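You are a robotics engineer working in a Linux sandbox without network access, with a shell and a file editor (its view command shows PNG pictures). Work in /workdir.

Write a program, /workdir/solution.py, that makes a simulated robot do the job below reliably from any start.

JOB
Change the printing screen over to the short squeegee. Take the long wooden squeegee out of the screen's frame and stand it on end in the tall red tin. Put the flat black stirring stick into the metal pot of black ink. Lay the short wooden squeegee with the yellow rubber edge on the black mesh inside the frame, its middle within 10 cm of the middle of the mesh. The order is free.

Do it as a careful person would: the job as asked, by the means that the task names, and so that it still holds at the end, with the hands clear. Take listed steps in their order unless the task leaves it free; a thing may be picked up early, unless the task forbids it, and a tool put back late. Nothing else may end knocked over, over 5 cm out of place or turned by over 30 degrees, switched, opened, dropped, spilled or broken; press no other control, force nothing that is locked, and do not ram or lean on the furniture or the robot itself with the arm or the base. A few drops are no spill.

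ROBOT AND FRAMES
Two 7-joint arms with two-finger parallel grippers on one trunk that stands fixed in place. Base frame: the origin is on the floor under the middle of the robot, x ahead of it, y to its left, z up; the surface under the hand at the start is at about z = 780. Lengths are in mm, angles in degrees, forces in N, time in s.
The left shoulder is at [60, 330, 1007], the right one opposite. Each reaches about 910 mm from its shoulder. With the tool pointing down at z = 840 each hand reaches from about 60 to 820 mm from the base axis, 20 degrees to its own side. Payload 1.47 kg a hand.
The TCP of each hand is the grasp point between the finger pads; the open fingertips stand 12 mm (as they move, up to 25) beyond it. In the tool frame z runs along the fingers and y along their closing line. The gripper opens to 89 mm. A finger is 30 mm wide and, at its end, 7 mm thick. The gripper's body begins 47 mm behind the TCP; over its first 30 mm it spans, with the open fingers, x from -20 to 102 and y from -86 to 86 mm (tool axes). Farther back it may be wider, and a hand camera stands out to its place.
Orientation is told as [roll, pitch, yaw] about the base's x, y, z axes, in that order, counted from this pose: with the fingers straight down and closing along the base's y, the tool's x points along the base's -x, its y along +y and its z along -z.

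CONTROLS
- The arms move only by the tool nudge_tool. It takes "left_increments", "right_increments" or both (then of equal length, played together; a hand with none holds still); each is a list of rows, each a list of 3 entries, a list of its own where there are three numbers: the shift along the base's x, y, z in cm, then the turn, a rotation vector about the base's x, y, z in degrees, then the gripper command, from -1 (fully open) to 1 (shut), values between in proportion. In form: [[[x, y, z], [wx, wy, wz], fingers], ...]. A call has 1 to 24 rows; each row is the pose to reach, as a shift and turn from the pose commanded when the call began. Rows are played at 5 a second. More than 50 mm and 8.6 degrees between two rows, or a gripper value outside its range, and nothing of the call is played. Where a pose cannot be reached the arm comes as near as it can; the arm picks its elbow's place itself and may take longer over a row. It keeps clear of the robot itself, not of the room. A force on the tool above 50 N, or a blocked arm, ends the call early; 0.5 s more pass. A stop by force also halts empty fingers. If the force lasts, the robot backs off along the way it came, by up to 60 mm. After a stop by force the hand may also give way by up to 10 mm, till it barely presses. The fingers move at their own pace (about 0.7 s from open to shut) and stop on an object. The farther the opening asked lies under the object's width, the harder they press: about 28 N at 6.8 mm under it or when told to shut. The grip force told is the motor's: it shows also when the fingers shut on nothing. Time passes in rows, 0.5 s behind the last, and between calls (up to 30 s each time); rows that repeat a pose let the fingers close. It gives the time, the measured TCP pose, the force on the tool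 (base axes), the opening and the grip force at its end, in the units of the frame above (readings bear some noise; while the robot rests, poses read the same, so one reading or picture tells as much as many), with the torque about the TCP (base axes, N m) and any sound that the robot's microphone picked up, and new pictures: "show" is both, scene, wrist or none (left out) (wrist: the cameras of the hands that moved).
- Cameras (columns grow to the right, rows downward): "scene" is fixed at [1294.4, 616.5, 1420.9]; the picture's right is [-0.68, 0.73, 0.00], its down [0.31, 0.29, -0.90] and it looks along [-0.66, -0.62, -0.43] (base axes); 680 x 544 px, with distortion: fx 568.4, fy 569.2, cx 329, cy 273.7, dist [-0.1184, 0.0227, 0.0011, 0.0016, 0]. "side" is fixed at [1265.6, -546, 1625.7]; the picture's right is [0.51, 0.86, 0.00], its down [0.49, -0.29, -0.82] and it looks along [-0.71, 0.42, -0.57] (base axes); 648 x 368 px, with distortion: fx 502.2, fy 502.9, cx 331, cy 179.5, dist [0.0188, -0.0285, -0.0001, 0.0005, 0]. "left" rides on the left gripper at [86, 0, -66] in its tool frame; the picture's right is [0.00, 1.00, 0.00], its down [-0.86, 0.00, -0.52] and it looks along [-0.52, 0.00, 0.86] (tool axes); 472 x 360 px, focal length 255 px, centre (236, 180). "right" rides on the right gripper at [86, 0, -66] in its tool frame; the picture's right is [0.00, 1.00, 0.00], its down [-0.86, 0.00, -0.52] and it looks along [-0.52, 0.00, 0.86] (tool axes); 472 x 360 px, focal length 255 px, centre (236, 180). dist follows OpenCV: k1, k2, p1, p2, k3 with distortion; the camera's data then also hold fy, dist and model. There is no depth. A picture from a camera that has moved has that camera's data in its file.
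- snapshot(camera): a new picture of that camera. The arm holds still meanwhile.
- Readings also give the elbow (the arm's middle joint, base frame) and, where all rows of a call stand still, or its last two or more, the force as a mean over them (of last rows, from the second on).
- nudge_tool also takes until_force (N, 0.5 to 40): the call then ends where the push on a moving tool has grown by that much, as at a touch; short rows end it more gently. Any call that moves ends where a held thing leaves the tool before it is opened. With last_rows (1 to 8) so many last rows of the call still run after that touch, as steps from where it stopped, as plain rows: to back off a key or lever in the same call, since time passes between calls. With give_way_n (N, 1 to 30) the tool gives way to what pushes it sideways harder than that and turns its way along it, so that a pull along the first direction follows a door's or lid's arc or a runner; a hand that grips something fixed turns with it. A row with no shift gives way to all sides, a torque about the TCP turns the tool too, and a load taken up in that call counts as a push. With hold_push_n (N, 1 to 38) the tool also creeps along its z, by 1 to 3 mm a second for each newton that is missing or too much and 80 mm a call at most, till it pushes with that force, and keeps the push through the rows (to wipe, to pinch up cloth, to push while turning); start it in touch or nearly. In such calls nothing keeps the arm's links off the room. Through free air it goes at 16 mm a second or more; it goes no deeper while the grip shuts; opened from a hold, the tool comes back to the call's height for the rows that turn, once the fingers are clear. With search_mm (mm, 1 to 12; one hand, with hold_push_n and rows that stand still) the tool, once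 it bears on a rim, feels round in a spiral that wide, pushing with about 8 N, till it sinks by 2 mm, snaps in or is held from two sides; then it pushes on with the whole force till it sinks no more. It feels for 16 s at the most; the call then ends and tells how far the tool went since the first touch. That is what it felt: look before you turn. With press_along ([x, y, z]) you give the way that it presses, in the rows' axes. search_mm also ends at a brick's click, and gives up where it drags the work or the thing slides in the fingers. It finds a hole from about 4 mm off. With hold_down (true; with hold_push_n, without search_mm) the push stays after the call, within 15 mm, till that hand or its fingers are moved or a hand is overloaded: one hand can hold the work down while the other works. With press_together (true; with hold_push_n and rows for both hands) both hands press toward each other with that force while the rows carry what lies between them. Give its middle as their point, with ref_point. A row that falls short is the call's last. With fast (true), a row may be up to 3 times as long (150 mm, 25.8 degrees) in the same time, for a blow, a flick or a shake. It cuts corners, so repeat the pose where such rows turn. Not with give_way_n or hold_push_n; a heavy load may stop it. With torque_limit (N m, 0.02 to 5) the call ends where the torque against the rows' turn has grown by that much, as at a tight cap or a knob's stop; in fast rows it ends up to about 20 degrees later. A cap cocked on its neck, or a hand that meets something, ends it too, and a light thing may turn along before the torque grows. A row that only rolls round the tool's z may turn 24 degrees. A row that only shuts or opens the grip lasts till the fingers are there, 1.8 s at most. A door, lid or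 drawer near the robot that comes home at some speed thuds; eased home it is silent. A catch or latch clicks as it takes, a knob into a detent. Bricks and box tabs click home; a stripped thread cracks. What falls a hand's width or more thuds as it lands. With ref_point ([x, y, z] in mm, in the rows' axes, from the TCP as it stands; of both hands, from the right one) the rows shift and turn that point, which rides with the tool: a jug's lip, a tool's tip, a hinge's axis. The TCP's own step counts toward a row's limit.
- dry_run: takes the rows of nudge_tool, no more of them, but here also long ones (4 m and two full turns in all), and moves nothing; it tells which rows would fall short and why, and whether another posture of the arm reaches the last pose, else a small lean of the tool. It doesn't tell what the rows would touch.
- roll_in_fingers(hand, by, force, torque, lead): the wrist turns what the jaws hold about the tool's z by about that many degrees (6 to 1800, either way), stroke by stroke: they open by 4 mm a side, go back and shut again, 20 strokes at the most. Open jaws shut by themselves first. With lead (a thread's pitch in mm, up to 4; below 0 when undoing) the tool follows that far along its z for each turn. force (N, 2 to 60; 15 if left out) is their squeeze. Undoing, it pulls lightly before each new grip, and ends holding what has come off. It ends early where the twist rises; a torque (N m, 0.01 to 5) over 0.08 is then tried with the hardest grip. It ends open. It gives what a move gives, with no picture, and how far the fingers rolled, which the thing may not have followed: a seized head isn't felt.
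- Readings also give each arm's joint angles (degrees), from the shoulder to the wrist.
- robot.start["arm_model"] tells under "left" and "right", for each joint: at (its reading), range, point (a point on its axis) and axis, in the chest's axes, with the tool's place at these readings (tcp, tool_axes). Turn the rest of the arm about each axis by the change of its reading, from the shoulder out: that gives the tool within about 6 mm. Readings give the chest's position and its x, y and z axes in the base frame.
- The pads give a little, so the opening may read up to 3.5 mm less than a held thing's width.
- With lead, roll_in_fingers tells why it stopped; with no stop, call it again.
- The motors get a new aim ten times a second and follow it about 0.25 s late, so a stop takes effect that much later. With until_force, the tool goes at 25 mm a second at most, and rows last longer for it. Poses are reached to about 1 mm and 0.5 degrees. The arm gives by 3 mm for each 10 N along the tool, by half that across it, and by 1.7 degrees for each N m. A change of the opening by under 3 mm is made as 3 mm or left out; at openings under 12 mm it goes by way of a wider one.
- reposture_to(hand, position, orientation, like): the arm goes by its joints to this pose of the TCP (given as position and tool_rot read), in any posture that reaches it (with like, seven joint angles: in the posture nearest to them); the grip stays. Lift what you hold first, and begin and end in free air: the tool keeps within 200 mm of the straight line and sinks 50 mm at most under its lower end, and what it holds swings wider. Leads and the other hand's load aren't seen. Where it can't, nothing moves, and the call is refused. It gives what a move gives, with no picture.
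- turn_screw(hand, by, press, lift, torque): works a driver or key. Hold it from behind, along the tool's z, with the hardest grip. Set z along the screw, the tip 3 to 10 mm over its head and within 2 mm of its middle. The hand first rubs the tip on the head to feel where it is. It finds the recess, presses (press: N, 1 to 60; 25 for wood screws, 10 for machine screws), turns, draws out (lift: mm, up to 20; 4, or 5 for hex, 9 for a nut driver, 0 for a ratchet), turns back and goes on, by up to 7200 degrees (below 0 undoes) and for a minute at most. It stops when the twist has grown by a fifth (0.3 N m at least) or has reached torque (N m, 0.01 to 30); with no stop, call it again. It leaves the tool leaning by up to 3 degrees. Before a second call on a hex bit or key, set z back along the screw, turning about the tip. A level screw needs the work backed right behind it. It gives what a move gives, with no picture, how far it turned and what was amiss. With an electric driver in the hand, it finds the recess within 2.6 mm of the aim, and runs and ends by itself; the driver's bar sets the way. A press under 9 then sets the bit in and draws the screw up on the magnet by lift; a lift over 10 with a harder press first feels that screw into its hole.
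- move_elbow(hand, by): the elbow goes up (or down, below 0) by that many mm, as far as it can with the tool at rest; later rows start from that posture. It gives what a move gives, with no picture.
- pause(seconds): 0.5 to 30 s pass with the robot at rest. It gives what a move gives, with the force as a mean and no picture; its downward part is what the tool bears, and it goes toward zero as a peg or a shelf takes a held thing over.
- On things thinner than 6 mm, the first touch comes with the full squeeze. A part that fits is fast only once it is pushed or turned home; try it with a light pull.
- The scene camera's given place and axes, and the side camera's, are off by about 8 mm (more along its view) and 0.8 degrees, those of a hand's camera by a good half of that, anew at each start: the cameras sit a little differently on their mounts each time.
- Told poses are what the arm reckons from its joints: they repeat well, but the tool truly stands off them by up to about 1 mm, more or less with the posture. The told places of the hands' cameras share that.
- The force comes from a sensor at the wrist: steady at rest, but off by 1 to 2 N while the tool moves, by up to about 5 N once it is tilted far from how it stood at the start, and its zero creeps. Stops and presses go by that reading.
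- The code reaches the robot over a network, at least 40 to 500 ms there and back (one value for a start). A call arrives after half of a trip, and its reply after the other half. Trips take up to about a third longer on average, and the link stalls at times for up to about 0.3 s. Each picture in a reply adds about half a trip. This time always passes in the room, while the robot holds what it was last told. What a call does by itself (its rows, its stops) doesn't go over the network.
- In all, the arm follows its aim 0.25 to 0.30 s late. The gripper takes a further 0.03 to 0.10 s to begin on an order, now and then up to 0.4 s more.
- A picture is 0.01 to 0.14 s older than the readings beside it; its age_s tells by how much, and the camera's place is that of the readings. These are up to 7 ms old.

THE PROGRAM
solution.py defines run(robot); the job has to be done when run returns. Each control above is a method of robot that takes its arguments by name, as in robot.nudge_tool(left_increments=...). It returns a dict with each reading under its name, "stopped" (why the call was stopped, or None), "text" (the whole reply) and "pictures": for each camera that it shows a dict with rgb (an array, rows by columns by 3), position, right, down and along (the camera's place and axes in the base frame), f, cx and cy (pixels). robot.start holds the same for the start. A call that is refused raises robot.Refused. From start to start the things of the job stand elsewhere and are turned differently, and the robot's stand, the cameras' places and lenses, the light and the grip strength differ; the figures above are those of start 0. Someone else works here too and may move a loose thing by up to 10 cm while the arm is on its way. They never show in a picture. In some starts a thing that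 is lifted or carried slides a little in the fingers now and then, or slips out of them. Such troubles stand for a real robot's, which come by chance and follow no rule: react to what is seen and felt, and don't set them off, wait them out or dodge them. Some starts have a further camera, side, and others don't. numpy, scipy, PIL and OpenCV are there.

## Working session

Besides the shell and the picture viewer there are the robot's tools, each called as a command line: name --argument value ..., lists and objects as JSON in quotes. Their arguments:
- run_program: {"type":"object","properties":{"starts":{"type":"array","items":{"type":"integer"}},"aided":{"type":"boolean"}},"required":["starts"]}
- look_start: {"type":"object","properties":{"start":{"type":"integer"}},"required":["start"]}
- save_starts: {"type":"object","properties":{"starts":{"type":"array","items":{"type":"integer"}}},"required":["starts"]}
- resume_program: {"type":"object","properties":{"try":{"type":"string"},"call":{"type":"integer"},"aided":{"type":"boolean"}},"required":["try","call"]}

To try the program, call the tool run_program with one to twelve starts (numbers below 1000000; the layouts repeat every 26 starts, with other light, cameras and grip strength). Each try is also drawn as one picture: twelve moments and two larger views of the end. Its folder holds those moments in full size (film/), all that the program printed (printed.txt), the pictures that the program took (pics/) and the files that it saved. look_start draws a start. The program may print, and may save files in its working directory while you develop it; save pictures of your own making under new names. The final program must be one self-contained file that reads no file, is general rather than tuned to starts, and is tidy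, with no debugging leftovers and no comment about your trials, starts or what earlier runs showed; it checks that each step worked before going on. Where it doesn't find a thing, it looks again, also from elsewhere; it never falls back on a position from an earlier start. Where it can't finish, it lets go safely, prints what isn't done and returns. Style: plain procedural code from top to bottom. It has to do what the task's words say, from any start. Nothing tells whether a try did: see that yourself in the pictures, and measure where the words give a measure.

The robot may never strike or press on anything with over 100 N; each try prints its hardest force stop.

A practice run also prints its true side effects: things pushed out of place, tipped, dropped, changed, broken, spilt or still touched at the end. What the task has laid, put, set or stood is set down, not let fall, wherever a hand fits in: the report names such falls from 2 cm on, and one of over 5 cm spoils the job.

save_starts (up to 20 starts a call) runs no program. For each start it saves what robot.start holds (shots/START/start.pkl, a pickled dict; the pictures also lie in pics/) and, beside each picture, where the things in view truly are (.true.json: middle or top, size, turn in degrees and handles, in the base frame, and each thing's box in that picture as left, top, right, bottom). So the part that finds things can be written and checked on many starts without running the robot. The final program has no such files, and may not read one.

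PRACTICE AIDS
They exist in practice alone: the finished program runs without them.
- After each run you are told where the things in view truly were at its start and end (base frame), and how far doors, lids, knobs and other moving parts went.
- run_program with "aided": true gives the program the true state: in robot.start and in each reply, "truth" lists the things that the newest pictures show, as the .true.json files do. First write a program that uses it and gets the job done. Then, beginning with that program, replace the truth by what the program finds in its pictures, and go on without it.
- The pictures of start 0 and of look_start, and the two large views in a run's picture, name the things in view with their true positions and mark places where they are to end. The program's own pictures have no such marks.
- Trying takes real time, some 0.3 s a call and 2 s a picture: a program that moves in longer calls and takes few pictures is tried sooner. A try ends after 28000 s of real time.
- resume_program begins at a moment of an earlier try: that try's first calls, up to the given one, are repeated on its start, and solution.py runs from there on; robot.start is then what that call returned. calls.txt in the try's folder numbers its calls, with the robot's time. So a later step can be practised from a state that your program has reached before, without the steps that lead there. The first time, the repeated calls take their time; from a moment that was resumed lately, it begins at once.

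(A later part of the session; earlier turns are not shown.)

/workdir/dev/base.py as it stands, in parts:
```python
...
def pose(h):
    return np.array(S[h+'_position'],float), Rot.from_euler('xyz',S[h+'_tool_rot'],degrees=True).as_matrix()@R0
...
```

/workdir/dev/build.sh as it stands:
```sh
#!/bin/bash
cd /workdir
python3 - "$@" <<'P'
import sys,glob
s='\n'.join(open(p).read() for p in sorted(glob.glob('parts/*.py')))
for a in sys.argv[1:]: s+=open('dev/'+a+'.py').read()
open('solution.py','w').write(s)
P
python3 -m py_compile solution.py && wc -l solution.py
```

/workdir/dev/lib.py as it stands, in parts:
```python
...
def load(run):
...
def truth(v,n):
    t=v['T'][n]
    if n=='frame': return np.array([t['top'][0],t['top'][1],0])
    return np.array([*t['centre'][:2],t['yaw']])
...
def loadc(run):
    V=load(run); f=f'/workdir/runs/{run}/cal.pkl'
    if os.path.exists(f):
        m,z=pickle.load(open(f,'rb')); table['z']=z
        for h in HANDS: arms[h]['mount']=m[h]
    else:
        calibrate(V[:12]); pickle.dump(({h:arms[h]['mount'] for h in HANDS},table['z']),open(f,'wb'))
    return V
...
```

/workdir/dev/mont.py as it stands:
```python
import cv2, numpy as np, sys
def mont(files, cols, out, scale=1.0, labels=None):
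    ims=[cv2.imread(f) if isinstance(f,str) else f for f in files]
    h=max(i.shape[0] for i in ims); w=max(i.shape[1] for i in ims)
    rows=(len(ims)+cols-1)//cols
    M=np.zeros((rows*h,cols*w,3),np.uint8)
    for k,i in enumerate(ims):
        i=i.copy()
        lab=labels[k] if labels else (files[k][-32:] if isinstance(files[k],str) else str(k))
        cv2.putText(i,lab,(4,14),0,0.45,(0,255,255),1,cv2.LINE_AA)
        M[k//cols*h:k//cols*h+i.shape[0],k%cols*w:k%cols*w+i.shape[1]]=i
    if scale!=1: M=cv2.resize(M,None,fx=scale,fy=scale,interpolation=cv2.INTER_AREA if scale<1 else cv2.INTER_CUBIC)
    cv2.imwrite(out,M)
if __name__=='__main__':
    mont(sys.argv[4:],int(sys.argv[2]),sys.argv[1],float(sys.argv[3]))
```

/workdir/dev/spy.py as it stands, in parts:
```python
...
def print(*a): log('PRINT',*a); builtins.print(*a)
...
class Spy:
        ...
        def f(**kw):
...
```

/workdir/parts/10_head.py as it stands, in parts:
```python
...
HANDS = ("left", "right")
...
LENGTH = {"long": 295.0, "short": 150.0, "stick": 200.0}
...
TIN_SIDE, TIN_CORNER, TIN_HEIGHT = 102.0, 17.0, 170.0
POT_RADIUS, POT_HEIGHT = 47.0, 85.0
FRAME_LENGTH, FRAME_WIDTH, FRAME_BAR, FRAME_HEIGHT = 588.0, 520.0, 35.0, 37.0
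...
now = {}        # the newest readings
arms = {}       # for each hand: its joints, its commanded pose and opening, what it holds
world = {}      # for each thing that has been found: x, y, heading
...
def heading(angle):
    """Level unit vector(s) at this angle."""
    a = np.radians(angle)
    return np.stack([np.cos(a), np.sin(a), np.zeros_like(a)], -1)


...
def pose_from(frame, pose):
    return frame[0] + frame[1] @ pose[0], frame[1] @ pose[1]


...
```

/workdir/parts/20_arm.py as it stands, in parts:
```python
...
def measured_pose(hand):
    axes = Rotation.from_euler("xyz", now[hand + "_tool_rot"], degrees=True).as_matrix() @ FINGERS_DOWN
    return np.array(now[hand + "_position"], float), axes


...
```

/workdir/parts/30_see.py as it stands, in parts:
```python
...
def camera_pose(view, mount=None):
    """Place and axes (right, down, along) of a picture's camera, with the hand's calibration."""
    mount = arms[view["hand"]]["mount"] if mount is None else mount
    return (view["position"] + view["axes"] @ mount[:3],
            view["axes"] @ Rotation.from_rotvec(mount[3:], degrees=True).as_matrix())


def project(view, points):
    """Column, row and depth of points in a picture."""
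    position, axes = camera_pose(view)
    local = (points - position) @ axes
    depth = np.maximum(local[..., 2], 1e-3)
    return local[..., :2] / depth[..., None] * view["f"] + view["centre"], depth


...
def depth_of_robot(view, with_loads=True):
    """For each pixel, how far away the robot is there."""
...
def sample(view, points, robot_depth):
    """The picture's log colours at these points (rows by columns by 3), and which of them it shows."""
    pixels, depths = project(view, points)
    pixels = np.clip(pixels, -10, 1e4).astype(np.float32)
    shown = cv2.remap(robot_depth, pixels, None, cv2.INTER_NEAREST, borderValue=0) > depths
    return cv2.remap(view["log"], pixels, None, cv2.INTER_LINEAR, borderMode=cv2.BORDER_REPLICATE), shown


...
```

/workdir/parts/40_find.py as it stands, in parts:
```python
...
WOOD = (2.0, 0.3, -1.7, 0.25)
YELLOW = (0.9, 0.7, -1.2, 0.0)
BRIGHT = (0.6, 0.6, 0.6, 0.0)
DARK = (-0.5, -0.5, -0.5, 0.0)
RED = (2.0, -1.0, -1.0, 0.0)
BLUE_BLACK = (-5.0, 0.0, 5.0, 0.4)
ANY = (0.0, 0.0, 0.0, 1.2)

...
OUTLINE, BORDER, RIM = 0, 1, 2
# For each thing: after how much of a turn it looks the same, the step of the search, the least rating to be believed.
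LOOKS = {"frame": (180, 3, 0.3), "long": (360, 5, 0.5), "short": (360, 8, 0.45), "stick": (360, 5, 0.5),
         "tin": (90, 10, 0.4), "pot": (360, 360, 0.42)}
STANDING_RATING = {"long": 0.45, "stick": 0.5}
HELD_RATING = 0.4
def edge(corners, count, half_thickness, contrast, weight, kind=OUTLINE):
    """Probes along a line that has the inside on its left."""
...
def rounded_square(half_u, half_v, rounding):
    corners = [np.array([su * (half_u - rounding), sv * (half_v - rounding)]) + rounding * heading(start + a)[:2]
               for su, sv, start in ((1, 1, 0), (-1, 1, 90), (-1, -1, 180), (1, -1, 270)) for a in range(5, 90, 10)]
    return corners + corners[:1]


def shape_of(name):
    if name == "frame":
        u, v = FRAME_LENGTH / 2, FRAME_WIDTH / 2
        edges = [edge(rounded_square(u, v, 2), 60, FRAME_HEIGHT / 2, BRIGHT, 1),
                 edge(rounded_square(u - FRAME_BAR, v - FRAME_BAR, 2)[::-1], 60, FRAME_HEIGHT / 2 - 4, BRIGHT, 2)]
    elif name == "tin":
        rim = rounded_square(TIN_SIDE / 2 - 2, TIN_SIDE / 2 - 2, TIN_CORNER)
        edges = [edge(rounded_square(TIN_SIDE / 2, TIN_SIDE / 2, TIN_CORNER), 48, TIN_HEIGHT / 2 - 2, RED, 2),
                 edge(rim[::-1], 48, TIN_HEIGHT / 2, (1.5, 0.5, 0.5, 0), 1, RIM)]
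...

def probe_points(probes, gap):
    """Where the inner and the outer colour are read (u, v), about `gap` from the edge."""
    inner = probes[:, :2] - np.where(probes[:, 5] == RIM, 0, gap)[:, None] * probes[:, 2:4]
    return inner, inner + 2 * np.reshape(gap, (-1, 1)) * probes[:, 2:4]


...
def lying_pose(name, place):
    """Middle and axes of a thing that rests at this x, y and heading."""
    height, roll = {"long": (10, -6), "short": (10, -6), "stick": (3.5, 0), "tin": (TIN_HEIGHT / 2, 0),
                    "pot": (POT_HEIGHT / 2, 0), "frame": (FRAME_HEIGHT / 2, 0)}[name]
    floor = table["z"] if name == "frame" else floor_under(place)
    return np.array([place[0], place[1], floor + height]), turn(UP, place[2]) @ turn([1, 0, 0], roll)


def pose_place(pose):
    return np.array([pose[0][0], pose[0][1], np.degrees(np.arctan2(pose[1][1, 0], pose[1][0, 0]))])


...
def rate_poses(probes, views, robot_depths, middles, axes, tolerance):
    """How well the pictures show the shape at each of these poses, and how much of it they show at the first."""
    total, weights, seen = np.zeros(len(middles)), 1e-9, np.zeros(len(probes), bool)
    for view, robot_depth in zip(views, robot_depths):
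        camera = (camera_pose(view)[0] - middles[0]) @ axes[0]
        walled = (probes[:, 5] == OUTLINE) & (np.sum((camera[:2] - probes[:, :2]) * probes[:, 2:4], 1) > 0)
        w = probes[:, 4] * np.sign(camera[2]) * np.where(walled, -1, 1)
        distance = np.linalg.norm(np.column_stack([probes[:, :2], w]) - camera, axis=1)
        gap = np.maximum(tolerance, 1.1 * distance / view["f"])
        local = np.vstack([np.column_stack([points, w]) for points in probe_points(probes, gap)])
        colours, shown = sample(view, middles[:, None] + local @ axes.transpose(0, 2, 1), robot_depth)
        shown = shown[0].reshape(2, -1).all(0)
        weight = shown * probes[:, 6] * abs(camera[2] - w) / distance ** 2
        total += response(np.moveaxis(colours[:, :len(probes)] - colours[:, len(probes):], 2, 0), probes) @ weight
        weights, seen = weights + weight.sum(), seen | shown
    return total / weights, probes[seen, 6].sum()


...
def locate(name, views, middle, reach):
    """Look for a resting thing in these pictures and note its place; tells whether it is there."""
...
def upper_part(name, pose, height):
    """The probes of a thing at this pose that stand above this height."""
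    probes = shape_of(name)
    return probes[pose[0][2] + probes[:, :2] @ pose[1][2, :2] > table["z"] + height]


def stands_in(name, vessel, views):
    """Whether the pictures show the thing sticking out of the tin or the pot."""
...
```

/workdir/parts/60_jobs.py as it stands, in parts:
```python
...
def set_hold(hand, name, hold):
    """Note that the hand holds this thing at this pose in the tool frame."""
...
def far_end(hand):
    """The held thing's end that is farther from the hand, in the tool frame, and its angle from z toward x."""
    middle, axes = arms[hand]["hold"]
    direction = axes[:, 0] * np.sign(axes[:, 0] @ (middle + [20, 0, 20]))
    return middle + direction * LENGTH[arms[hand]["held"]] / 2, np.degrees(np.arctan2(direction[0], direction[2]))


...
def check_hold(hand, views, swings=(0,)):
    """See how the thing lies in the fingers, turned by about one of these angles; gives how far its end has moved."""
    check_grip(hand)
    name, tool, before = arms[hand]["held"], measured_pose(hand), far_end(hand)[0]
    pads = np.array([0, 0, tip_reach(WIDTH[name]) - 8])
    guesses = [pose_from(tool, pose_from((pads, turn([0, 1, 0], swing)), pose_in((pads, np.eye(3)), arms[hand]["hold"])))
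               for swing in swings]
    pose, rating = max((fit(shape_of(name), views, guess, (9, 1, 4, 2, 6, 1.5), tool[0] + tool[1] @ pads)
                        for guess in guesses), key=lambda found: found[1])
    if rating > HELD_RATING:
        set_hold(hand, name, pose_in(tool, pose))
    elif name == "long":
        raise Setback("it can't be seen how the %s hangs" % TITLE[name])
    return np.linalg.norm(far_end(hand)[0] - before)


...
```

run_program --starts '[0,4]' --aided true

```text
start 0: the program ran to its end; ended at 229 s after 145 calls; force stops 0; side effects: none; picture: runs/011_start0/film.png
truly, at the start (base frame, mm): long squeegee middle [634.0, 148.0, 796.0], turned -90.0 degrees; red tool tin middle [439.0, -365.0, 865.0], turned -91.0 degrees; black ink stirrer middle [407.0, 129.0, 783.0], turned 6.0 degrees; black ink pot middle [467.0, 242.0, 823.0], turned 32.0 degrees; short squeegee middle [374.0, 5.0, 790.0], turned -90.0 degrees; screen mesh top [810.0, 148.0, 786.0], turned -90.0 degrees
truly, at the end (base frame, mm): long squeegee middle [439.0, -367.0, 931.0], turned -71.0 degrees; red tool tin middle [439.0, -365.0, 865.0], turned -91.0 degrees; black ink stirrer middle [475.0, 213.0, 859.0], turned 105.0 degrees; black ink pot middle [467.0, 243.0, 823.0], turned 33.0 degrees; short squeegee middle [808.0, 144.0, 796.0], turned -15.0 degrees; screen mesh top [810.0, 148.0, 786.0], turned -90.0 degrees
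truly, parts that move: printing screen turns from 0 (shut) to 100 (open) degrees: -0 at the start, -0 to -0 on the way, -0 at the end; middle wing screw turns from 0 (shut) to 180 (open) degrees: 0 at the start, 0 to 0 on the way, 0 at the end; left wing screw turns from 0 (shut) to 180 (open) degrees: 0 at the start, 0 to 0 on the way, 0 at the end; right wing screw turns from 0 (shut) to 180 (open) degrees: 0 at the start, 0 to 0 on the way, 0 at the end
All three things are in their places.

start 4: the program ran to its end; ended at 473 s after 279 calls; force stops 0; side effects: none; picture: runs/011_start4/film.png
truly, at the start (base frame, mm): long squeegee middle [634.0, 48.0, 796.0], turned -90.0 degrees; red tool tin middle [335.0, -418.0, 865.0], turned -140.0 degrees; black ink stirrer middle [380.0, 135.0, 783.0], turned -9.0 degrees; black ink pot middle [430.0, 289.0, 823.0], turned -105.0 degrees; short squeegee middle [374.0, -95.0, 790.0], turned -90.0 degrees; screen mesh top [810.0, 48.0, 786.0], turned -90.0 degrees
truly, at the end (base frame, mm): long squeegee middle [330.0, -419.0, 931.0], turned -123.0 degrees; red tool tin middle [335.0, -418.0, 865.0], turned -140.0 degrees; black ink stirrer middle [400.0, 285.0, 859.0], turned 6.0 degrees; black ink pot middle [432.0, 289.0, 823.0], turned -105.0 degrees; short squeegee middle [773.0, 60.0, 796.0], turned 0.0 degrees; screen mesh top [810.0, 48.0, 786.0], turned -90.0 degrees
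truly, parts that move: printing screen turns from 0 (shut) to 100 (open) degrees: -0 at the start, -0 to -0 on the way, -0 at the end; middle wing screw turns from 0 (shut) to 180 (open) degrees: 0 at the start, 0 to 0 on the way, 0 at the end; left wing screw turns from 0 (shut) to 180 (open) degrees: 0 at the start, 0 to 0 on the way, 0 at the end; right wing screw turns from 0 (shut) to 180 (open) degrees: 0 at the start, 0 to 0 on the way, 0 at the end
Setback: it can't be seen how the long squeegee hangs.
Setback: it can't be seen how the long squeegee hangs.
Setback: it can't be seen how the long squeegee hangs.
Setback: the stirring stick has moved.
All three things are in their places.
```

```bash
cd /workdir; for s in 0 4; do echo == $s; grep -E "^(LOCATE|HOLD|STANDS|GRASP|PRINT)" runs/011_start$s/log.txt | sed -E 's/ +/ /g; s/\[ /[/g' | tail -n +7 | cut -c1-170; done
```

```text
== 0
GRASP long right [1. -103.4 42. 0. ]
LOCATE long [12] True [632.1 147.5 -90. ] err [-1.9 -0.5 0. ] 0.75 0.64 0.54 0.51 0.75 0.2s
LOCATE long [13] True [632.4 148.2 -89.9] err [-1.6 0.2 0.1] 0.78 0.71 0.66 0.60 0.78 0.2s
LOCATE long [14] True [632.5 148.9 -89.9] err [-1.5 0.9 0.1] 0.74 0.64 0.70 0.70 0.74 0.2s
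HOLD long [15] [-44.3 -1.4 117.1] end [-85.5 -0.6 258.7] bend -16.2 err [-2.8 -1.8 -1.8] 0.29 0.64 0.67 0.67 0.64 0.46 0.46 0.49 0.49
HOLD long [16, 17] [-44.6 -1.3 114.1] end [-90.3 -0.2 254.3] bend -18.1 err [-0.1 -1.2 -5.2] 0.48 0.48 0.46
LOCATE tin [16, 17] True [437.6 -365.4 -90.3] err [-1.4 -0.4 0.7] 0.53 0.21 0.11 0.14 0.53 0.2s
LOCATE tin [18] True [436.5 -367.7 -91.4] err [-2.5 -2.7 -0.4] 0.13 0.09 0.17 0.50 0.50 0.1s
STANDS long [19, 20] True 0.50 0.49 0.49 0.48 0.48
GRASP short left [0. 0. 30. 0.]
LOCATE short [21] True [373.1 4.3 -89.9] err [-0.9 -0.7 0.1] 0.70 0.51 0.55 0.38 0.70 0.1s
LOCATE short [22] True [373.2 4.4 -90. ] err [-0.8 -0.6 0. ] 0.68 0.52 0.57 0.44 0.68 0.1s
LOCATE short [23] True [373. 5.5 -90.1] err [-1. 0.5 -0.1] 0.68 0.50 0.54 0.48 0.68 0.1s
HOLD short [24] [1.1 -0.6 16.2] end [66.8 -0.5 52.4] bend 61.2 err [-0.2 0.4 2.2] 0.66
HOLD short [25] [0.5 0. 15.7] end [66.3 0.1 51.7] bend 61.3 err [-1.3 1.7 2.1] 0.71
LOCATE short [26] True [807.8 142.2 -15.1] err [-0.2 -1.8 -0.1] 0.81 0.58 0.62 0.44 0.81 0.1s
GRASP stick left [0. -60. 40. 0.]
LOCATE stick [27] True [406.5 128.9 5.7] err [-0.5 -0.1 -0.3] 0.78 0.59 0.58 0.57 0.62 0.49 0.78 0.2s
LOCATE stick [28] True [407.4 129.1 5.6] err [0.4 0.1 -0.4] 0.82 0.58 0.55 0.32 0.66 0.51 0.82 0.2s
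LOCATE stick [29] True [407.7 129.1 5.6] err [0.7 0.1 -0.4] 0.82 0.57 0.66 0.61 0.65 0.57 0.82 0.2s
HOLD stick [30] [34.5 0.5 75.8] end [102.9 0.8 148.8] bend 43.2 err [-5.8 0.1 7.4] 0.85
HOLD stick [31, 32] [40.2 0.4 69.8] end [116.3 1.7 134.5] bend 49.6 err [0.8 -0.6 1.8] 0.57 0.64 0.65
LOCATE pot [31, 32] True [466.8 241.3 -90. ] err [-0.2 -0.7 0. ] 0.74 0.12 0.12 0.12 0.74 0.1s
HOLD stick [33, 34] [41.2 -0.2 68.9] end [117.1 0.3 134. ] bend 49.4 err [1.2 -0.7 0.7] 0.69 0.69 0.66
LOCATE pot [33, 34] True [467.2 241.1 -90. ] err [0.2 -0.9 0. ] 0.76 0.10 0.13 0.09 0.76 0.1s
LOCATE pot [35] True [466.9 242. -90. ] err [-0.1 -1. 0. ] 0.71 0.13 0.15 0.15 0.71 0.1s
STANDS stick [36, 37] True 0.63 0.76 0.63 0.76 0.35
PRINT All three things are in their places.
== 4
GRASP long right [1. -103.4 42. 0. ]
LOCATE long [12] True [632.2 46.9 -89.9] err [-1.8 -1.1 0.1] 0.77 0.65 0.58 0.52 0.77 0.2s
LOCATE long [13] True [631.9 47.8 -89.8] err [-2.1 -0.2 0.2] 0.79 0.73 0.67 0.62 0.79 0.2s
LOCATE long [14] True [632.2 48.1 -89.9] err [-1.8 0.1 0.1] 0.75 0.67 0.72 0.70 0.75 0.2s
HOLD long [15] [-40.6 -1.9 116.6] end [-77.4 -1.3 259.4] bend -14.5 err [-2.6 -1.8 -2.8] 0.34 0.43 0.61 0.48 0.62 0.39 0.40 0.45 0.44
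HOLD long [16, 17] [-40.6 -1.9 116.6] end [-77.4 -1.3 259.4] bend -14.5 err [-0.5 -1.4 -2.1] 0.34 0.35 0.37
PRINT Setback: it can't be seen how the long squeegee hangs.
LOCATE tin [18, 19] True [334.5 -418.1 -49. ] err [-0.5 -0.1 1. ] 0.59 0.24 0.25 0.22 0.59 0.2s
HOLD long [20] [-32.3 -3.9 122.7] end [-55.4 -6.4 268.3] bend -9.0 err [7.5 -3.2 4. ] 0.38 0.41 0.43 0.45 0.54
HOLD long [21, 22] [-32.3 -3.9 122.7] end [-55.4 -6.4 268.3] bend -9.0 err [8. -4. 3.3] 0.35 0.33 0.33
PRINT Setback: it can't be seen how the long squeegee hangs.
LOCATE tin [23, 24] True [333.7 -419. -52.5] err [-1.3 -1. -2.5] 0.54 0.27 0.13 0.16 0.54 0.2s
HOLD long [25] [-43.4 -1.2 123.9] end [-82.9 -0.7 266. ] bend -15.5 err [-3. -1.2 4.6] 0.38 0.43 0.37 0.34 0.40
HOLD long [26, 27] [-43.4 -1.2 123.9] end [-82.9 -0.7 266. ] bend -15.5 err [-3.4 -1.3 4.1] 0.34 0.36 0.38
PRINT Setback: it can't be seen how the long squeegee hangs.
GRASP short left [0. 0. 15. 5.]
LOCATE short [28] True [373.2 -94.6 -89.8] err [-0.8 0.4 0.2] 0.72 0.54 0.53 0.44 0.72 0.1s
LOCATE short [29] True [372.9 -94.8 -89.9] err [-1.1 0.2 0.1] 0.70 0.51 0.51 0.50 0.70 0.1s
LOCATE short [30] True [372.9 -94.9 -89.9] err [-1.1 0.1 0.1] 0.68 0.51 0.54 0.51 0.68 0.1s
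HOLD short [31] [0.8 0.5 8.5] end [73. -0.2 29. ] bend 74.1 err [-0.2 1.3 -1.9] 0.67
HOLD short [32] [0.5 0.8 8.4] end [72.7 0.4 28.7] bend 74.3 err [-1. 1.5 -1.5] 0.81
LOCATE short [33] True [771.3 58.7 0.3] err [-1.7 -1.3 0.3] 0.83 0.64 0.61 0.47 0.83 0.1s
GRASP stick left [0. -60. 0. 13.3]
LOCATE stick [34] True [379.6 135.2 -8.6] err [-0.4 0.2 0.4] 0.81 0.66 0.55 0.29 0.65 0.62 0.81 0.2s
LOCATE stick [35] True [379.1 135.3 -8.8] err [-0.9 0.3 0.2] 0.60 0.83 0.64 0.54 0.46 0.68 0.84 0.2s
LOCATE stick [36] True [380.7 193.9 -15.3] err [-0.3 -0.1 -0.3] 0.79 0.51 0.63 0.59 0.68 0.62 0.15 0.2s
PRINT Setback: the stirring stick has moved.
LOCATE pot [37, 38] True [429.6 288.6 -90. ] err [-0.4 -0.4 0. ] 0.71 0.12 0.09 0.13 0.71 0.1s
STANDS stick [37, 38] False 0.33 0.29 0.36 0.39 0.27
LOCATE stick [39, 40] True [381.7 193.5 -14.7] err [0.7 -0.5 0.3] 0.69 0.55 0.47 0.47 0.60 0.50 0.69 0.4s
GRASP stick left [0. -60. 0. 13.3]
LOCATE stick [41] True [381. 193.6 -14.7] err [-0. -0.4 0.3] 0.62 0.80 0.50 0.39 0.60 0.64 0.80 0.2s
LOCATE stick [42] True [380.2 193.9 -15.2] err [-0.8 -0.1 -0.2] 0.54 0.82 0.65 0.42 0.47 0.67 0.82 0.2s
LOCATE stick [43] True [380.8 193.7 -15.1] err [-0.2 -0.3 -0.1] 0.66 0.82 0.65 0.43 0.55 0.68 0.82 0.2s
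HOLD stick [44] [70.7 0.7 27.9] end [169.6 4.4 41.8] bend 82.0 err [9.5 0.8 5.1] 0.82
HOLD stick [45, 46] [60.8 0.1 24.4] end [160.7 2.6 26.6] bend 88.7 err [0.6 0.1 1. ] 0.59 0.73 0.75
LOCATE pot [45, 46] True [429.2 287.1 -90. ] err [-0.8 -1.9 0. ] 0.64 0.13 0.11 0.12 0.64 0.1s
HOLD stick [47, 48] [61.3 0. 25.1] end [161.2 1.4 28.3] bend 88.2 err [0.5 0.1 1.7] 0.74 0.74 0.73
LOCATE pot [47, 48] True [429.1 287.2 -90. ] err [-0.9 -1.8 0. ] 0.65 0.13 0.12 0.11 0.65 0.1s
LOCATE pot [49] True [430.5 287.2 -90. ] err [-1.5 -1.8 0. ] 0.64 0.18 0.13 0.10 0.64 0.1s
STANDS stick [50, 51] True 0.46 0.37 0.46 0.36 0.69
LOCATE tin [52, 53] True [334.2 -417.4 -49.8] err [-0.8 0.6 0.2] 0.60 0.19 0.22 0.25 0.60 0.1s
STANDS long [52, 53] False 0.26 0.20 0.27 0.30 0.20
LOCATE long [54, 55] True [644.6 -14.2 -84.9] err [-1.4 -0.2 0.1] 0.67 0.58 0.45 0.41 0.36 0.4s
GRASP long right [1. -101.5 30. 4. ]
LOCATE long [56] True [644.2 -14.8 -84.9] err [-1.8 -0.8 0.1] 0.79 0.60 0.69 0.53 0.79 0.2s
LOCATE long [57] True [644.1 -13.8 -84.8] err [-1.9 0.2 0.2] 0.78 0.67 0.57 0.63 0.78 0.2s
LOCATE long [58] True [643.9 -13.8 -84.7] err [-2.1 0.2 0.3] 0.78 0.62 0.66 0.35 0.78 0.2s
HOLD long [59] [-16.1 -1.1 124.6] end [-21.7 -0.4 272. ] bend -2.1 err [-2.9 -1.9 2.1] 0.45 0.67 0.68 0.59 0.59 0.66 0.56 0.50 0.46
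HOLD long [60, 61] [-16.2 -1.2 119.7] end [-19.7 -0.6 267.2] bend -1.4 err [-1.9 -1.1 -2. ] 0.34 0.44 0.42
LOCATE tin [60, 61] True [333.1 -417.6 -50.6] err [-1.9 0.4 -0.6] 0.63 0.29 0.23 0.22 0.63 0.1s
LOCATE tin [62] True [334.9 -418.4 -49.1] err [-0.1 -0.4 0.9] 0.61 0.24 0.09 0.60 0.61 0.1s
STANDS long [63, 64] True 0.46 0.48 0.46 0.44 0.46
PRINT All three things are in their places.
```

```bash
cd /workdir && cat >> dev/lib.py <<'E'
exec(open('/workdir/parts/60_jobs.py').read())
def calls(run): return pickle.load(open(f'/workdir/runs/{run}/shots.pkl','rb'))['calls']
def restore(st):
    world.clear(); world.update({k:v.copy() for k,v in st['world'].items()}); now.update(st['now'])
    for h in HANDS:
        arms[h].update(held=None,load=np.zeros((0,4)))
        if st['held'][h][0]: set_hold(h,*st['held'][h])
def overlay(v,probes,pose,held=True,gain=1.0):
    im=np.clip(v['rgb'][...,::-1]*gain,0,255).astype(np.uint8).copy(); D=depth_of_robot(v,not held)
    cam=(camera_pose(v)[0]-pose[0])@pose[1]
    walled=(probes[:,5]==OUTLINE)&(np.sum((cam[:2]-probes[:,:2])*probes[:,2:4],1)>0)
    w=probes[:,4]*np.sign(cam[2])*np.where(walled,-1,1)
    P=pose[0]+np.column_stack([probes[:,:2],w])@pose[1].T
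    px,_=project(v,P)
    for p,q in zip(px,probes):
        r,seen=rate_poses(q[None],[v],[D],pose[0][None],pose[1][None],2.0)
        if seen>0: cv2.circle(im,np.round(p).astype(int).tolist(),1,(0,255,0) if r[0]>0.5 else (0,255,255) if r[0]>0.2 else (0,0,255),-1)
    return im
E
python3 - <<'E'
exec(open('/workdir/dev/lib.py').read())
ims=[];labs=[]
for r,want in (('011_start4',([15],[16,17],[60,61])),('011_start0',([16,17],[30]))):
    V=loadc(r)
    for kind,hand,idx,sw,st in calls(r):
        if kind!='hold' or idx not in want: continue
        restore(st); HELD_RATING=0; check_hold(hand,[V[i] for i in idx],sw)
        for i in idx: ims.append(overlay(V[i],shape_of(arms[hand]['held']),pose_from(measured_pose(hand),arms[hand]['hold']),gain=1.3)); labs.append(r+' %d'%i)
mont(ims,4,'/workdir/pics/a.png',1.0,labs)
E
```

```text
(no output)
```

View /workdir/pics/a.png

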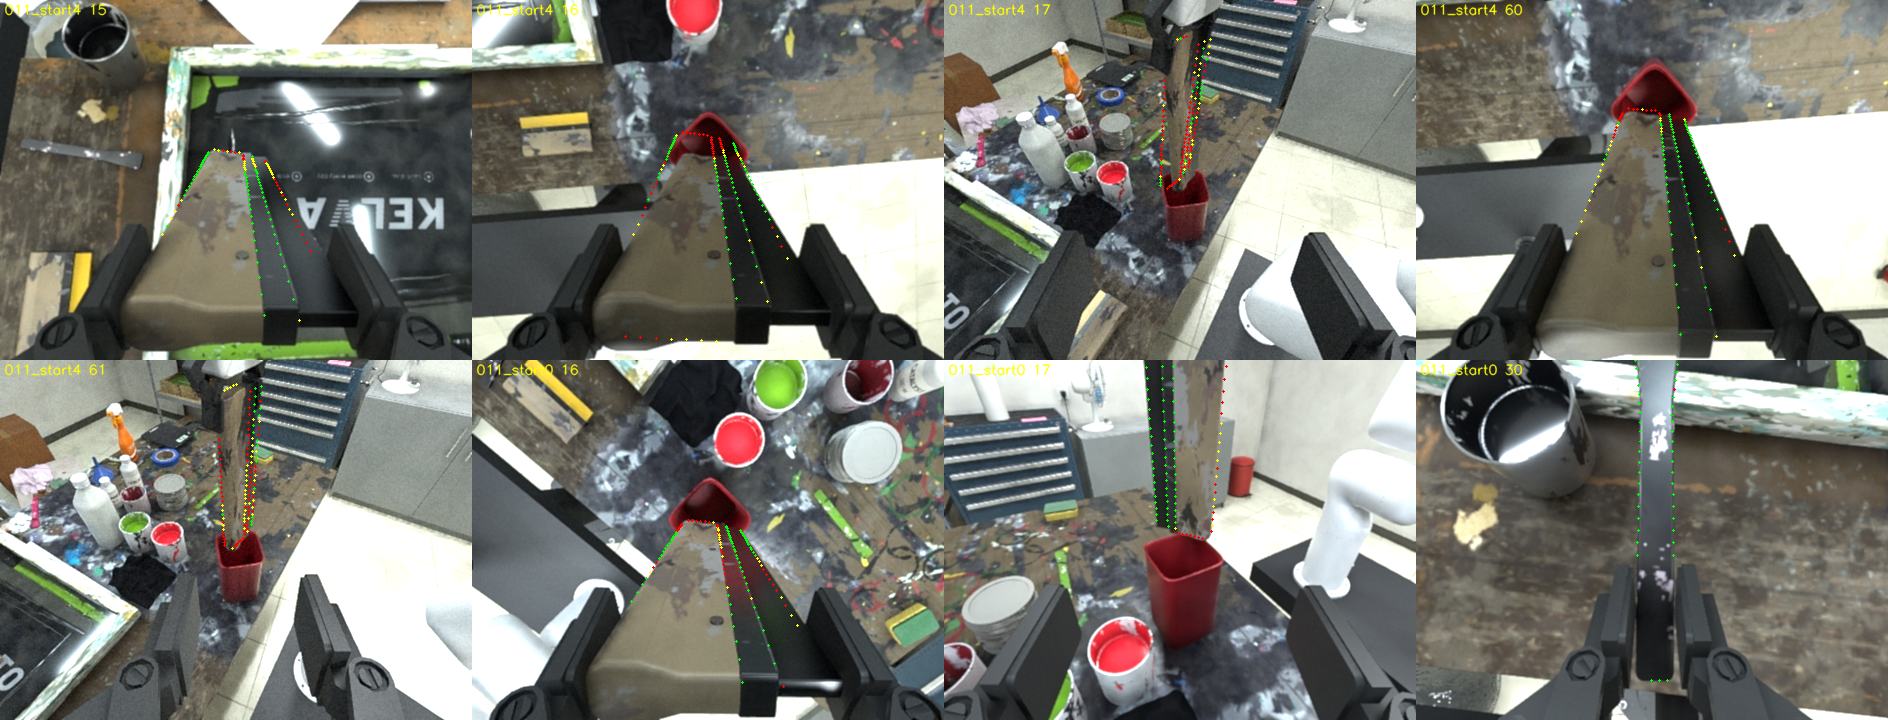

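```bash
cd /workdir && python3 - <<'E'
exec(open('/workdir/dev/lib.py').read())
np.set_printoptions(precision=1)
ims=[]
for r in ('011_start0','011_start4'):
    V=loadc(r)
    for kind,name,idx,_,st in calls(r):
        if kind!='locate' or len(idx)!=1 or name not in('long','short','stick'): continue
        restore(st); v=V[idx[0]]; t=v['T'][name]; pose=lying_pose(name,[*t['centre'][:2],t['yaw']])
        cam=(camera_pose(v)[0]-pose[0])@pose[1]
        if cam[2]>190: continue
        vs=np.arange(-50,50,0.25); u0=np.clip(cam[0],-LENGTH[name]/2+30,LENGTH[name]/2-30); us=u0+np.arange(-25,25,1.)
        w=0 if name=='stick' else 8
        P=pose[0]+np.stack(np.broadcast_arrays(us[:,None],vs,w),-1)@pose[1].T
        c,_=sample(v,P,depth_of_robot(v)); prof=np.median(np.exp(c),0)
        g=np.linalg.norm(np.gradient(prof,axis=0),axis=1)*4
        pk=[i for i in range(4,len(g)-4) if g[i]==g[i-4:i+5].max() and g[i]>0.2*g.max()]
        print(r,name,idx,cam,[(float(vs[i]),int(g[i])) for i in pk])
V=loadc('011_start4')
im=cv2.resize(np.clip(V[16]['rgb'][200:,60:420,::-1]*1.8,0,255).astype(np.uint8),None,fx=3,fy=3,interpolation=cv2.INTER_CUBIC)
im2=cv2.resize(np.clip(V[44]['rgb'][:,160:310,::-1]*1.8,0,255).astype(np.uint8),None,fx=1.33,fy=1.33,interpolation=cv2.INTER_CUBIC)
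cv2.imwrite('pics/a.png',np.hstack([im[:479],im2[:479]]))
E
```

```text
011_start0 long [13] [ 94. -24. 185.] [(-41.5, 96), (-39.25, 31), (6.75, 97), (18.0, 38), (38.25, 140)]
011_start0 long [14] [ 93.1 -20.3 146.5] [(-41.25, 98), (6.25, 115), (37.25, 229)]
011_start0 short [22] [ 31.8 -18.9 175.1] [(-40.75, 72), (-38.25, 31), (-17.75, 30), (-12.0, 34), (-2.25, 40), (7.25, 88), (18.25, 102), (38.75, 138)]
011_start0 short [23] [ 31.7 -14.2 136.8] [(-40.5, 70), (-38.75, 40), (-2.5, 47), (7.0, 107), (18.5, 103), (38.25, 171)]
011_start0 stick [29] [-54.1   1.  157.3] [(-39.5, 13), (-27.75, 9), (-25.5, 41), (-22.25, 11), (-12.5, 10), (-8.25, 26), (1.5, 13), (6.75, 11), (9.0, 21), (25.25, 27), (30.5, 10)]
011_start4 long [14] [ 94.8 -20.2 154.5] [(-41.75, 83), (6.5, 81), (38.0, 170)]
011_start4 short [29] [ 59.6 -12.7 165. ] [(-41.0, 72), (-39.0, 42), (-18.0, 33), (-2.5, 45), (7.0, 101), (18.75, 119), (39.0, 151)]
011_start4 short [30] [ 60.3  -8.7 127. ] [(-41.0, 91), (-39.5, 49), (-2.5, 55), (7.25, 103), (18.75, 115), (38.5, 188)]
011_start4 stick [35] [ 23.6   5.4 159.4] [(-18.75, 19), (-7.5, 48), (-3.5, 11), (-1.75, 16), (1.0, 21), (4.25, 13), (8.5, 27), (12.75, 21), (14.5, 10), (21.5, 14), (24.0, 14), (25.75, 11)]
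011_start4 stick [36] [ 36.4 -49.6 121.3] [(-8.25, 78), (-3.5, 17), (5.5, 20), (9.75, 68), (28.75, 18)]
011_start4 stick [42] [ 23.6   5.  159. ] [(-13.0, 13), (-9.0, 49), (-2.25, 28), (0.0, 27), (2.5, 15), (8.75, 62), (11.0, 17), (14.25, 19), (16.5, 22), (20.0, 13), (32.5, 22), (34.25, 22)]
011_start4 stick [43] [ 22.9   4.4 121.3] [(-8.75, 49), (-3.25, 126), (8.75, 87), (16.75, 28)]
011_start4 long [57] [ 68.1 -23.4 184.4] [(-41.5, 59), (-6.5, 24), (2.75, 21), (6.5, 93), (16.5, 21), (18.0, 26), (38.25, 104)]
011_start4 long [58] [ 67.5 -19.8 146.7] [(-41.5, 73), (6.5, 128), (38.0, 216)]
```

View /workdir/pics/a.png

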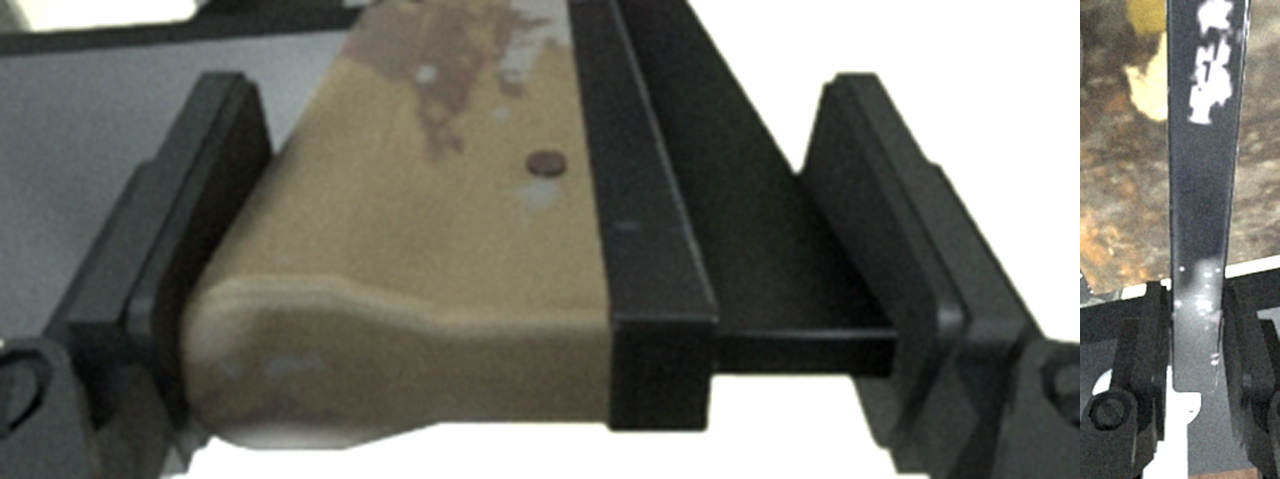

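```bash
cd /workdir && python3 - <<'E'
s=open('parts/40_find.py').read()
old=s[s.index('def shape_of'):s.index('def probe_points')]
new='''def shape_of(name, aloft=False):
    """The probes of a thing; one that is aloft may have anything behind it."""
    if name == "frame":
        u, v = FRAME_LENGTH / 2, FRAME_WIDTH / 2
        edges = [edge(rounded_square(u, v, 2), 60, FRAME_HEIGHT / 2, BRIGHT, 1),
                 edge(rounded_square(u - FRAME_BAR, v - FRAME_BAR, 2)[::-1], 60, FRAME_HEIGHT / 2 - 4, BRIGHT, 2)]
    elif name == "tin":
        wall, rim = (rounded_square(TIN_SIDE / 2 - d, TIN_SIDE / 2 - d, TIN_CORNER) for d in (0, 2))
        edges = [edge(wall, 48, TIN_HEIGHT / 2 - 2, RED, 2), edge(rim[::-1], 48, TIN_HEIGHT / 2, LIGHT_RED, 1, RIM)]
    elif name == "pot":
        rim, mouth = (rounded_square(*[POT_RADIUS - d] * 3) for d in (0.7, 2.5))
        edges = [edge(rim, 36, POT_HEIGHT / 2, BRIGHT, 1, RIM), edge(rim[::-1], 36, POT_HEIGHT / 2, BRIGHT, 1.5, RIM),
                 edge(mouth, 36, POT_HEIGHT / 2, DARK, 1, BORDER)]
    elif name == "stick":
        side = np.array([(-100, -9), (42, -9), (92, -14), (100, -14)]) - [0, 0.8 * aloft]
        edges = [edge(side, 30, 1.5, BLUE_BLACK, 3), edge(side[::-1] * [1, -1], 30, 1.5, BLUE_BLACK, 3),
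                 edge([(100, -11), (100, 11)], 5, 2, BLUE_BLACK, 1), edge([(-100, 7), (-100, -7)], 4, 2.5, BLUE_BLACK, 1)]
    else:
        u, count = LENGTH[name] / 2, int(LENGTH[name] / 10)
        edges = [edge([(-u, -41.3), (u, -41.3)], count, 5, WOOD, 2), edge([(u, 7), (-u, 7)], count, 8, WOOD, 2, BORDER),
                 edge([(u, -35), (u, -21)], 4, 11, WOOD, 0.5), edge([(u, -13), (u, 6)], 4, 7.5, WOOD, 0.5),
                 edge([(-u, -21), (-u, -35)], 4, 11, WOOD, 0.5), edge([(-u, 6), (-u, -13)], 4, 7.5, WOOD, 0.5)]
        if name == "short":
            edges += [edge([(u - 3, 22), (u - 3, 41), (3 - u, 41), (3 - u, 22)], 24, 3, YELLOW, 3),
                      edge([(4 - u, 18.3), (u - 4, 18.3)], 14, 7.5, YELLOW, 2, BORDER)]
        else:
            edges += [edge([(u - 4, 40.5), (4 - u, 40.5)], count, 3, ANY, 1),
                      edge([(u, 18.7), (-u, 18.7)], count, 8, ANY, 0.6, BORDER)]
    probes = np.vstack(edges)
    probes[:, 6] /= probes[:, 6].sum()
    if aloft:
        probes[probes[:, 5] == OUTLINE, 7:] = ANY
    return probes


'''
s=s.replace(old,new)
s=s.replace('RED = (2.0, -1.0, -1.0, 0.0)\n','RED = (2.0, -1.0, -1.0, 0.0)\nLIGHT_RED = (1.5, 0.5, 0.5, 0.0)\n')
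s=s.replace('''        distance = np.linalg.norm(np.column_stack([probes[:, :2], w]) - camera, axis=1)
        gap = np.maximum(tolerance, 1.1 * distance / view["f"])
''','''        sight = np.column_stack([probes[:, :2], w]) - camera
        distance = np.linalg.norm(sight, axis=1)
        squint = np.sqrt(np.maximum(1 - (np.sum(sight[:, :2] * probes[:, 2:4], 1) / distance) ** 2, 0.05))
        gap = np.maximum(tolerance, 1.1 * distance / view["f"] / squint)
''')
s=s.replace('''    probes = shape_of(name)
    return probes[pose''','''    probes = shape_of(name, aloft=True)
    return probes[pose''')
open('parts/40_find.py','w').write(s)
s=open('parts/60_jobs.py').read()
s=s.replace("fit(shape_of(name), views, guess,","fit(shape_of(name, aloft=True), views, guess,")
open('parts/60_jobs.py','w').write(s)
E
cat > dev/replay.py <<'E'
exec(open('/workdir/dev/lib.py').read())
import collections
kinds=sys.argv[1].split(','); runs=sorted(os.path.basename(p) for g in sys.argv[2].split(',') for p in glob.glob('/workdir/runs/'+g)); verbose=len(sys.argv)>3
_fit=fit; F=[]
def fit(*a):
    r=_fit(*a); F.append(r); return r
S=collections.defaultdict(list)
for r in runs:
    V=loadc(r)
    for kind,who,idx,arg,st in calls(r):
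        name=st['held'][who][0] if kind=='hold' else who
        if kind not in kinds and kind+':'+name not in kinds: continue
        restore(st); F.clear(); vs=[V[i] for i in idx]; t=st['T'].get(name)
        if t is None or not vs: continue
        if kind=='hold':
            try: check_hold(who,vs,arg)
            except Setback: pass
            p,R=measured_pose(who); e=arms[who]['hold'][0]-(np.array(t['centre'])-p)@R
            row=[*e,max(f[1] for f in F),far_end(who)[1]]; key=(kind,name,len(idx))
        elif kind=='locate':
            ok=locate(name,vs,*arg); tp=truth({'T':st['T']},name)
            d=[pose_place(f[0])-tp for f in F]; s=LOOKS[name][0] if name!='pot' else 1e-9
            for x in d: x[2]=(x[2]+s/2)%s-s/2
            near=[np.hypot(*x[:2])<10 and abs(x[2])<20 for x in d]
            e=world.get(name,tp)-tp; e[2]=(e[2]+s/2)%s-s/2
            row=[e[:2]@heading(tp[2])[:2],e[:2]@heading(tp[2]+90)[:2],e[2],max([f[1] for f,n in zip(F,near) if n]+[0]),max([f[1] for f,n in zip(F,near) if not n]+[0])]; key=(kind,name,min(len(idx),3))
        else:
            ok=stands_in(name,arg,vs); tv=st['T'][arg]; inside=np.hypot(*(np.array(t['centre'])-tv['centre'])[:2])<50 and t['foot_top_z'][0]<800
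            row=[max(f[1] for f in F)]; key=(kind,name,bool(inside))
        S[key].append((row,r[4:],idx[0]))
np.set_printoptions(precision=2)
for k in sorted(S):
    A=np.array([x[0] for x in S[k]])
    print(k,len(A),'mean',A.mean(0),'min',A.min(0),'max',A.max(0))
    if verbose:
        for row,r,i in S[k]: print('   ',r,i,np.array(row))
E
python3 dev/replay.py hold,stands 011_* v; python3 dev/replay.py locate 011_*
```

```text
('hold', 'long', 1) 5 mean [ -0.57  -0.14  -0.78   0.8  -13.45] min [ -2.9   -0.81  -4.34   0.76 -16.81] max [ 2.11  0.62  2.46  0.85 -3.29]
    start0 15 [  0.22  -0.32  -3.13   0.78 -16.81]
    start4 15 [ -0.79  -0.81   0.14   0.8  -14.98]
    start4 20 [ -1.49   0.62   1.     0.85 -16.32]
    start4 25 [ -2.9    0.52   2.46   0.8  -15.87]
    start4 59 [ 2.11 -0.7  -4.34  0.76 -3.29]
('hold', 'long', 2) 5 mean [ -0.99   0.26   2.06   0.71 -14.11] min [ -1.49  -0.06  -0.53   0.66 -18.55] max [ 0.    0.69  9.34  0.77 -3.08]
    start0 16 [  0.    -0.06  -0.11   0.77 -18.55]
    start4 16 [ -1.48   0.41   1.18   0.73 -16.32]
    start4 21 [ -1.49   0.32   0.38   0.68 -16.32]
    start4 26 [ -0.58  -0.05  -0.53   0.72 -16.3 ]
    start4 60 [-1.42  0.69  9.34  0.66 -3.08]
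('hold', 'short', 1) 4 mean [-0.5   0.51 -1.47  0.83 67.87] min [-1.01 -0.25 -5.88  0.77 59.83] max [ 0.14  0.97  1.48  0.88 76.69]
    start0 24 [-0.18 -0.25  1.48  0.77 60.37]
    start0 25 [-1.01  0.97  0.29  0.88 59.83]
    start4 31 [ 0.14  0.66 -5.88  0.82 76.69]
    start4 32 [-0.95  0.66 -1.79  0.87 74.6 ]
('hold', 'stick', 1) 2 mean [-0.61  0.73  0.78  0.65 70.84] min [-10.4    0.61  -6.84   0.58  53.2 ] max [ 9.19  0.85  8.41  0.73 88.48]
    start0 30 [ 9.19  0.85 -6.84  0.58 53.2 ]
    start4 44 [-10.4    0.61   8.41   0.73  88.48]
('hold', 'stick', 2) 4 mean [-2.11 -0.1   4.62  0.83 68.94] min [-4.57 -0.81  2.8   0.78 51.84] max [ 0.09  0.38  7.87  0.88 86.8 ]
    start0 31 [-3.88 -0.22  2.99  0.78 52.08]
    start0 33 [-4.57 -0.81  2.8   0.8  51.84]
    start4 45 [ 0.09  0.38  7.87  0.87 85.03]
    start4 47 [-0.09  0.25  4.8   0.88 86.8 ]
('stands', 'long', False) 1 mean [0.49] min [0.49] max [0.49]
    start4 52 [0.49]
('stands', 'long', True) 2 mean [0.74] min [0.74] max [0.75]
    start0 19 [0.75]
    start4 63 [0.74]
('stands', 'stick', False) 1 mean [0.57] min [0.57] max [0.57]
    start4 37 [0.57]
('stands', 'stick', True) 2 mean [0.74] min [0.74] max [0.75]
    start0 36 [0.74]
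    start4 50 [0.75]
('locate', 'frame', 3) 2 mean [-2.   -4.17 -1.66  0.48  0.37] min [-2.13 -4.84 -1.68  0.46  0.28] max [-1.88 -3.49 -1.64  0.49  0.46]
('locate', 'long', 1) 9 mean [ 0.23 -0.87  0.18  0.78  0.66] min [-0.84 -1.04  0.07  0.73  0.61] max [ 0.8  -0.62  0.27  0.8   0.7 ]
('locate', 'long', 2) 1 mean [-0.04 -0.44  0.17  0.68  0.53] min [-0.04 -0.44  0.17  0.68  0.53] max [-0.04 -0.44  0.17  0.68  0.53]
('locate', 'long', 3) 2 mean [ 0.69 -0.98  0.03  0.67  0.53] min [ 0.37 -1.3   0.01  0.67  0.52] max [ 1.02 -0.67  0.05  0.68  0.54]
('locate', 'pot', 1) 2 mean [ 0.76 -0.92  0.    0.69  0.17] min [-0.61 -1.08  0.    0.67  0.16] max [ 2.13 -0.76  0.    0.71  0.18]
('locate', 'pot', 2) 5 mean [ 0.78 -0.54  0.    0.72  0.13] min [-0.57 -0.94  0.    0.67  0.13] max [ 2.2  -0.32  0.    0.77  0.14]
('locate', 'pot', 3) 2 mean [-0.14 -0.87  0.    0.76  0.17] min [-0.95 -0.93  0.    0.74  0.15] max [ 0.66 -0.8   0.    0.78  0.19]
('locate', 'short', 1) 8 mean [ 0.11 -0.09 -0.01  0.73  0.56] min [-1.81 -0.67 -0.14  0.68  0.53] max [1.08 0.19 0.12 0.83 0.62]
('locate', 'short', 3) 2 mean [0.2  0.2  0.09 0.58 0.45] min [0.09 0.14 0.04 0.57 0.44] max [0.31 0.25 0.14 0.6  0.45]
('locate', 'stick', 1) 9 mean [-0.3  -0.17 -0.1   0.82  0.67] min [-1.02 -0.55 -0.39  0.78  0.62] max [0.57 0.11 0.44 0.84 0.72]
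('locate', 'stick', 2) 1 mean [ 0.59 -0.27  0.24  0.7   0.6 ] min [ 0.59 -0.27  0.24  0.7   0.6 ] max [ 0.59 -0.27  0.24  0.7   0.6 ]
('locate', 'stick', 3) 2 mean [-0.71 -0.51  0.07  0.71  0.61] min [-0.93 -0.61 -0.33  0.71  0.6 ] max [-0.49 -0.41  0.46  0.72  0.61]
('locate', 'tin', 1) 2 mean [ 1.42 -1.12  0.32  0.57  0.21] min [ 0.31 -2.39 -0.11  0.52  0.17] max [2.53 0.16 0.75 0.62 0.25]
('locate', 'tin', 2) 5 mean [ 0.73 -0.89 -0.25  0.59  0.24] min [ 0.13 -1.68 -2.61  0.54  0.22] max [ 1.63 -0.11  1.2   0.63  0.27]
('locate', 'tin', 3) 2 mean [ 0.4  -0.84 -0.05  0.66  0.29] min [-0.26 -1.04 -0.34  0.65  0.25] max [ 1.06 -0.64  0.23  0.67  0.33]
```

```bash
cd /workdir && python3 - <<'E'
s=open('parts/40_find.py').read()
s=s.replace("        probes[probes[:, 5] == OUTLINE, 7:] = ANY\n","        outline = probes[:, 5] == OUTLINE\n        probes[outline, 7:] = 0.4 * probes[outline, 7:] + 0.55 * np.array(ANY)\n")
open('parts/40_find.py','w').write(s)
E
python3 dev/replay.py hold,stands 011_*; dev/build.sh spy
```

```text
('hold', 'long', 1) 5 mean [ -0.36  -0.07  -1.59   0.75 -13.3 ] min [ -1.32  -0.49  -3.04   0.69 -16.69] max [ 0.6   0.47  0.47  0.83 -2.55]
('hold', 'long', 2) 5 mean [ -0.5    0.11  -0.15   0.66 -14.34] min [ -1.09  -0.17  -0.79   0.59 -18.66] max [ 0.14  0.24  0.41  0.73 -3.52]
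('hold', 'short', 1) 4 mean [-0.53  0.55 -1.65  0.81 67.73] min [-1.21 -0.27 -5.22  0.74 60.21] max [ 0.2   0.95  0.76  0.85 76.27]
('hold', 'stick', 1) 2 mean [ 0.22  0.28  5.89  0.79 65.1 ] min [-1.69 -0.32  1.62  0.77 46.4 ] max [ 2.12  0.88 10.17  0.82 83.81]
('hold', 'stick', 2) 4 mean [-2.35 -0.24  3.97  0.81 69.4 ] min [-5.55 -0.87  2.23  0.76 51.8 ] max [-0.25  0.26  5.89  0.85 87.16]
('stands', 'long', False) 1 mean [0.4] min [0.4] max [0.4]
('stands', 'long', True) 2 mean [0.69] min [0.67] max [0.71]
('stands', 'stick', False) 1 mean [0.51] min [0.51] max [0.51]
('stands', 'stick', True) 2 mean [0.71] min [0.63] max [0.78]
1279 solution.py
```

```bash
cd /workdir && sed -i 's/\[0, 0.8 \* aloft\]/[0, 0.5 * aloft]/' parts/40_find.py && sed -i 's/STANDING_RATING = {"long": 0.45, "stick": 0.5}/STANDING_RATING = {"long": 0.52, "stick": 0.56}/; s/"stick": (360, 5, 0.5)/"stick": (360, 5, 0.56)/' parts/40_find.py && dev/build.sh spy
```

```text
1279 solution.py
```

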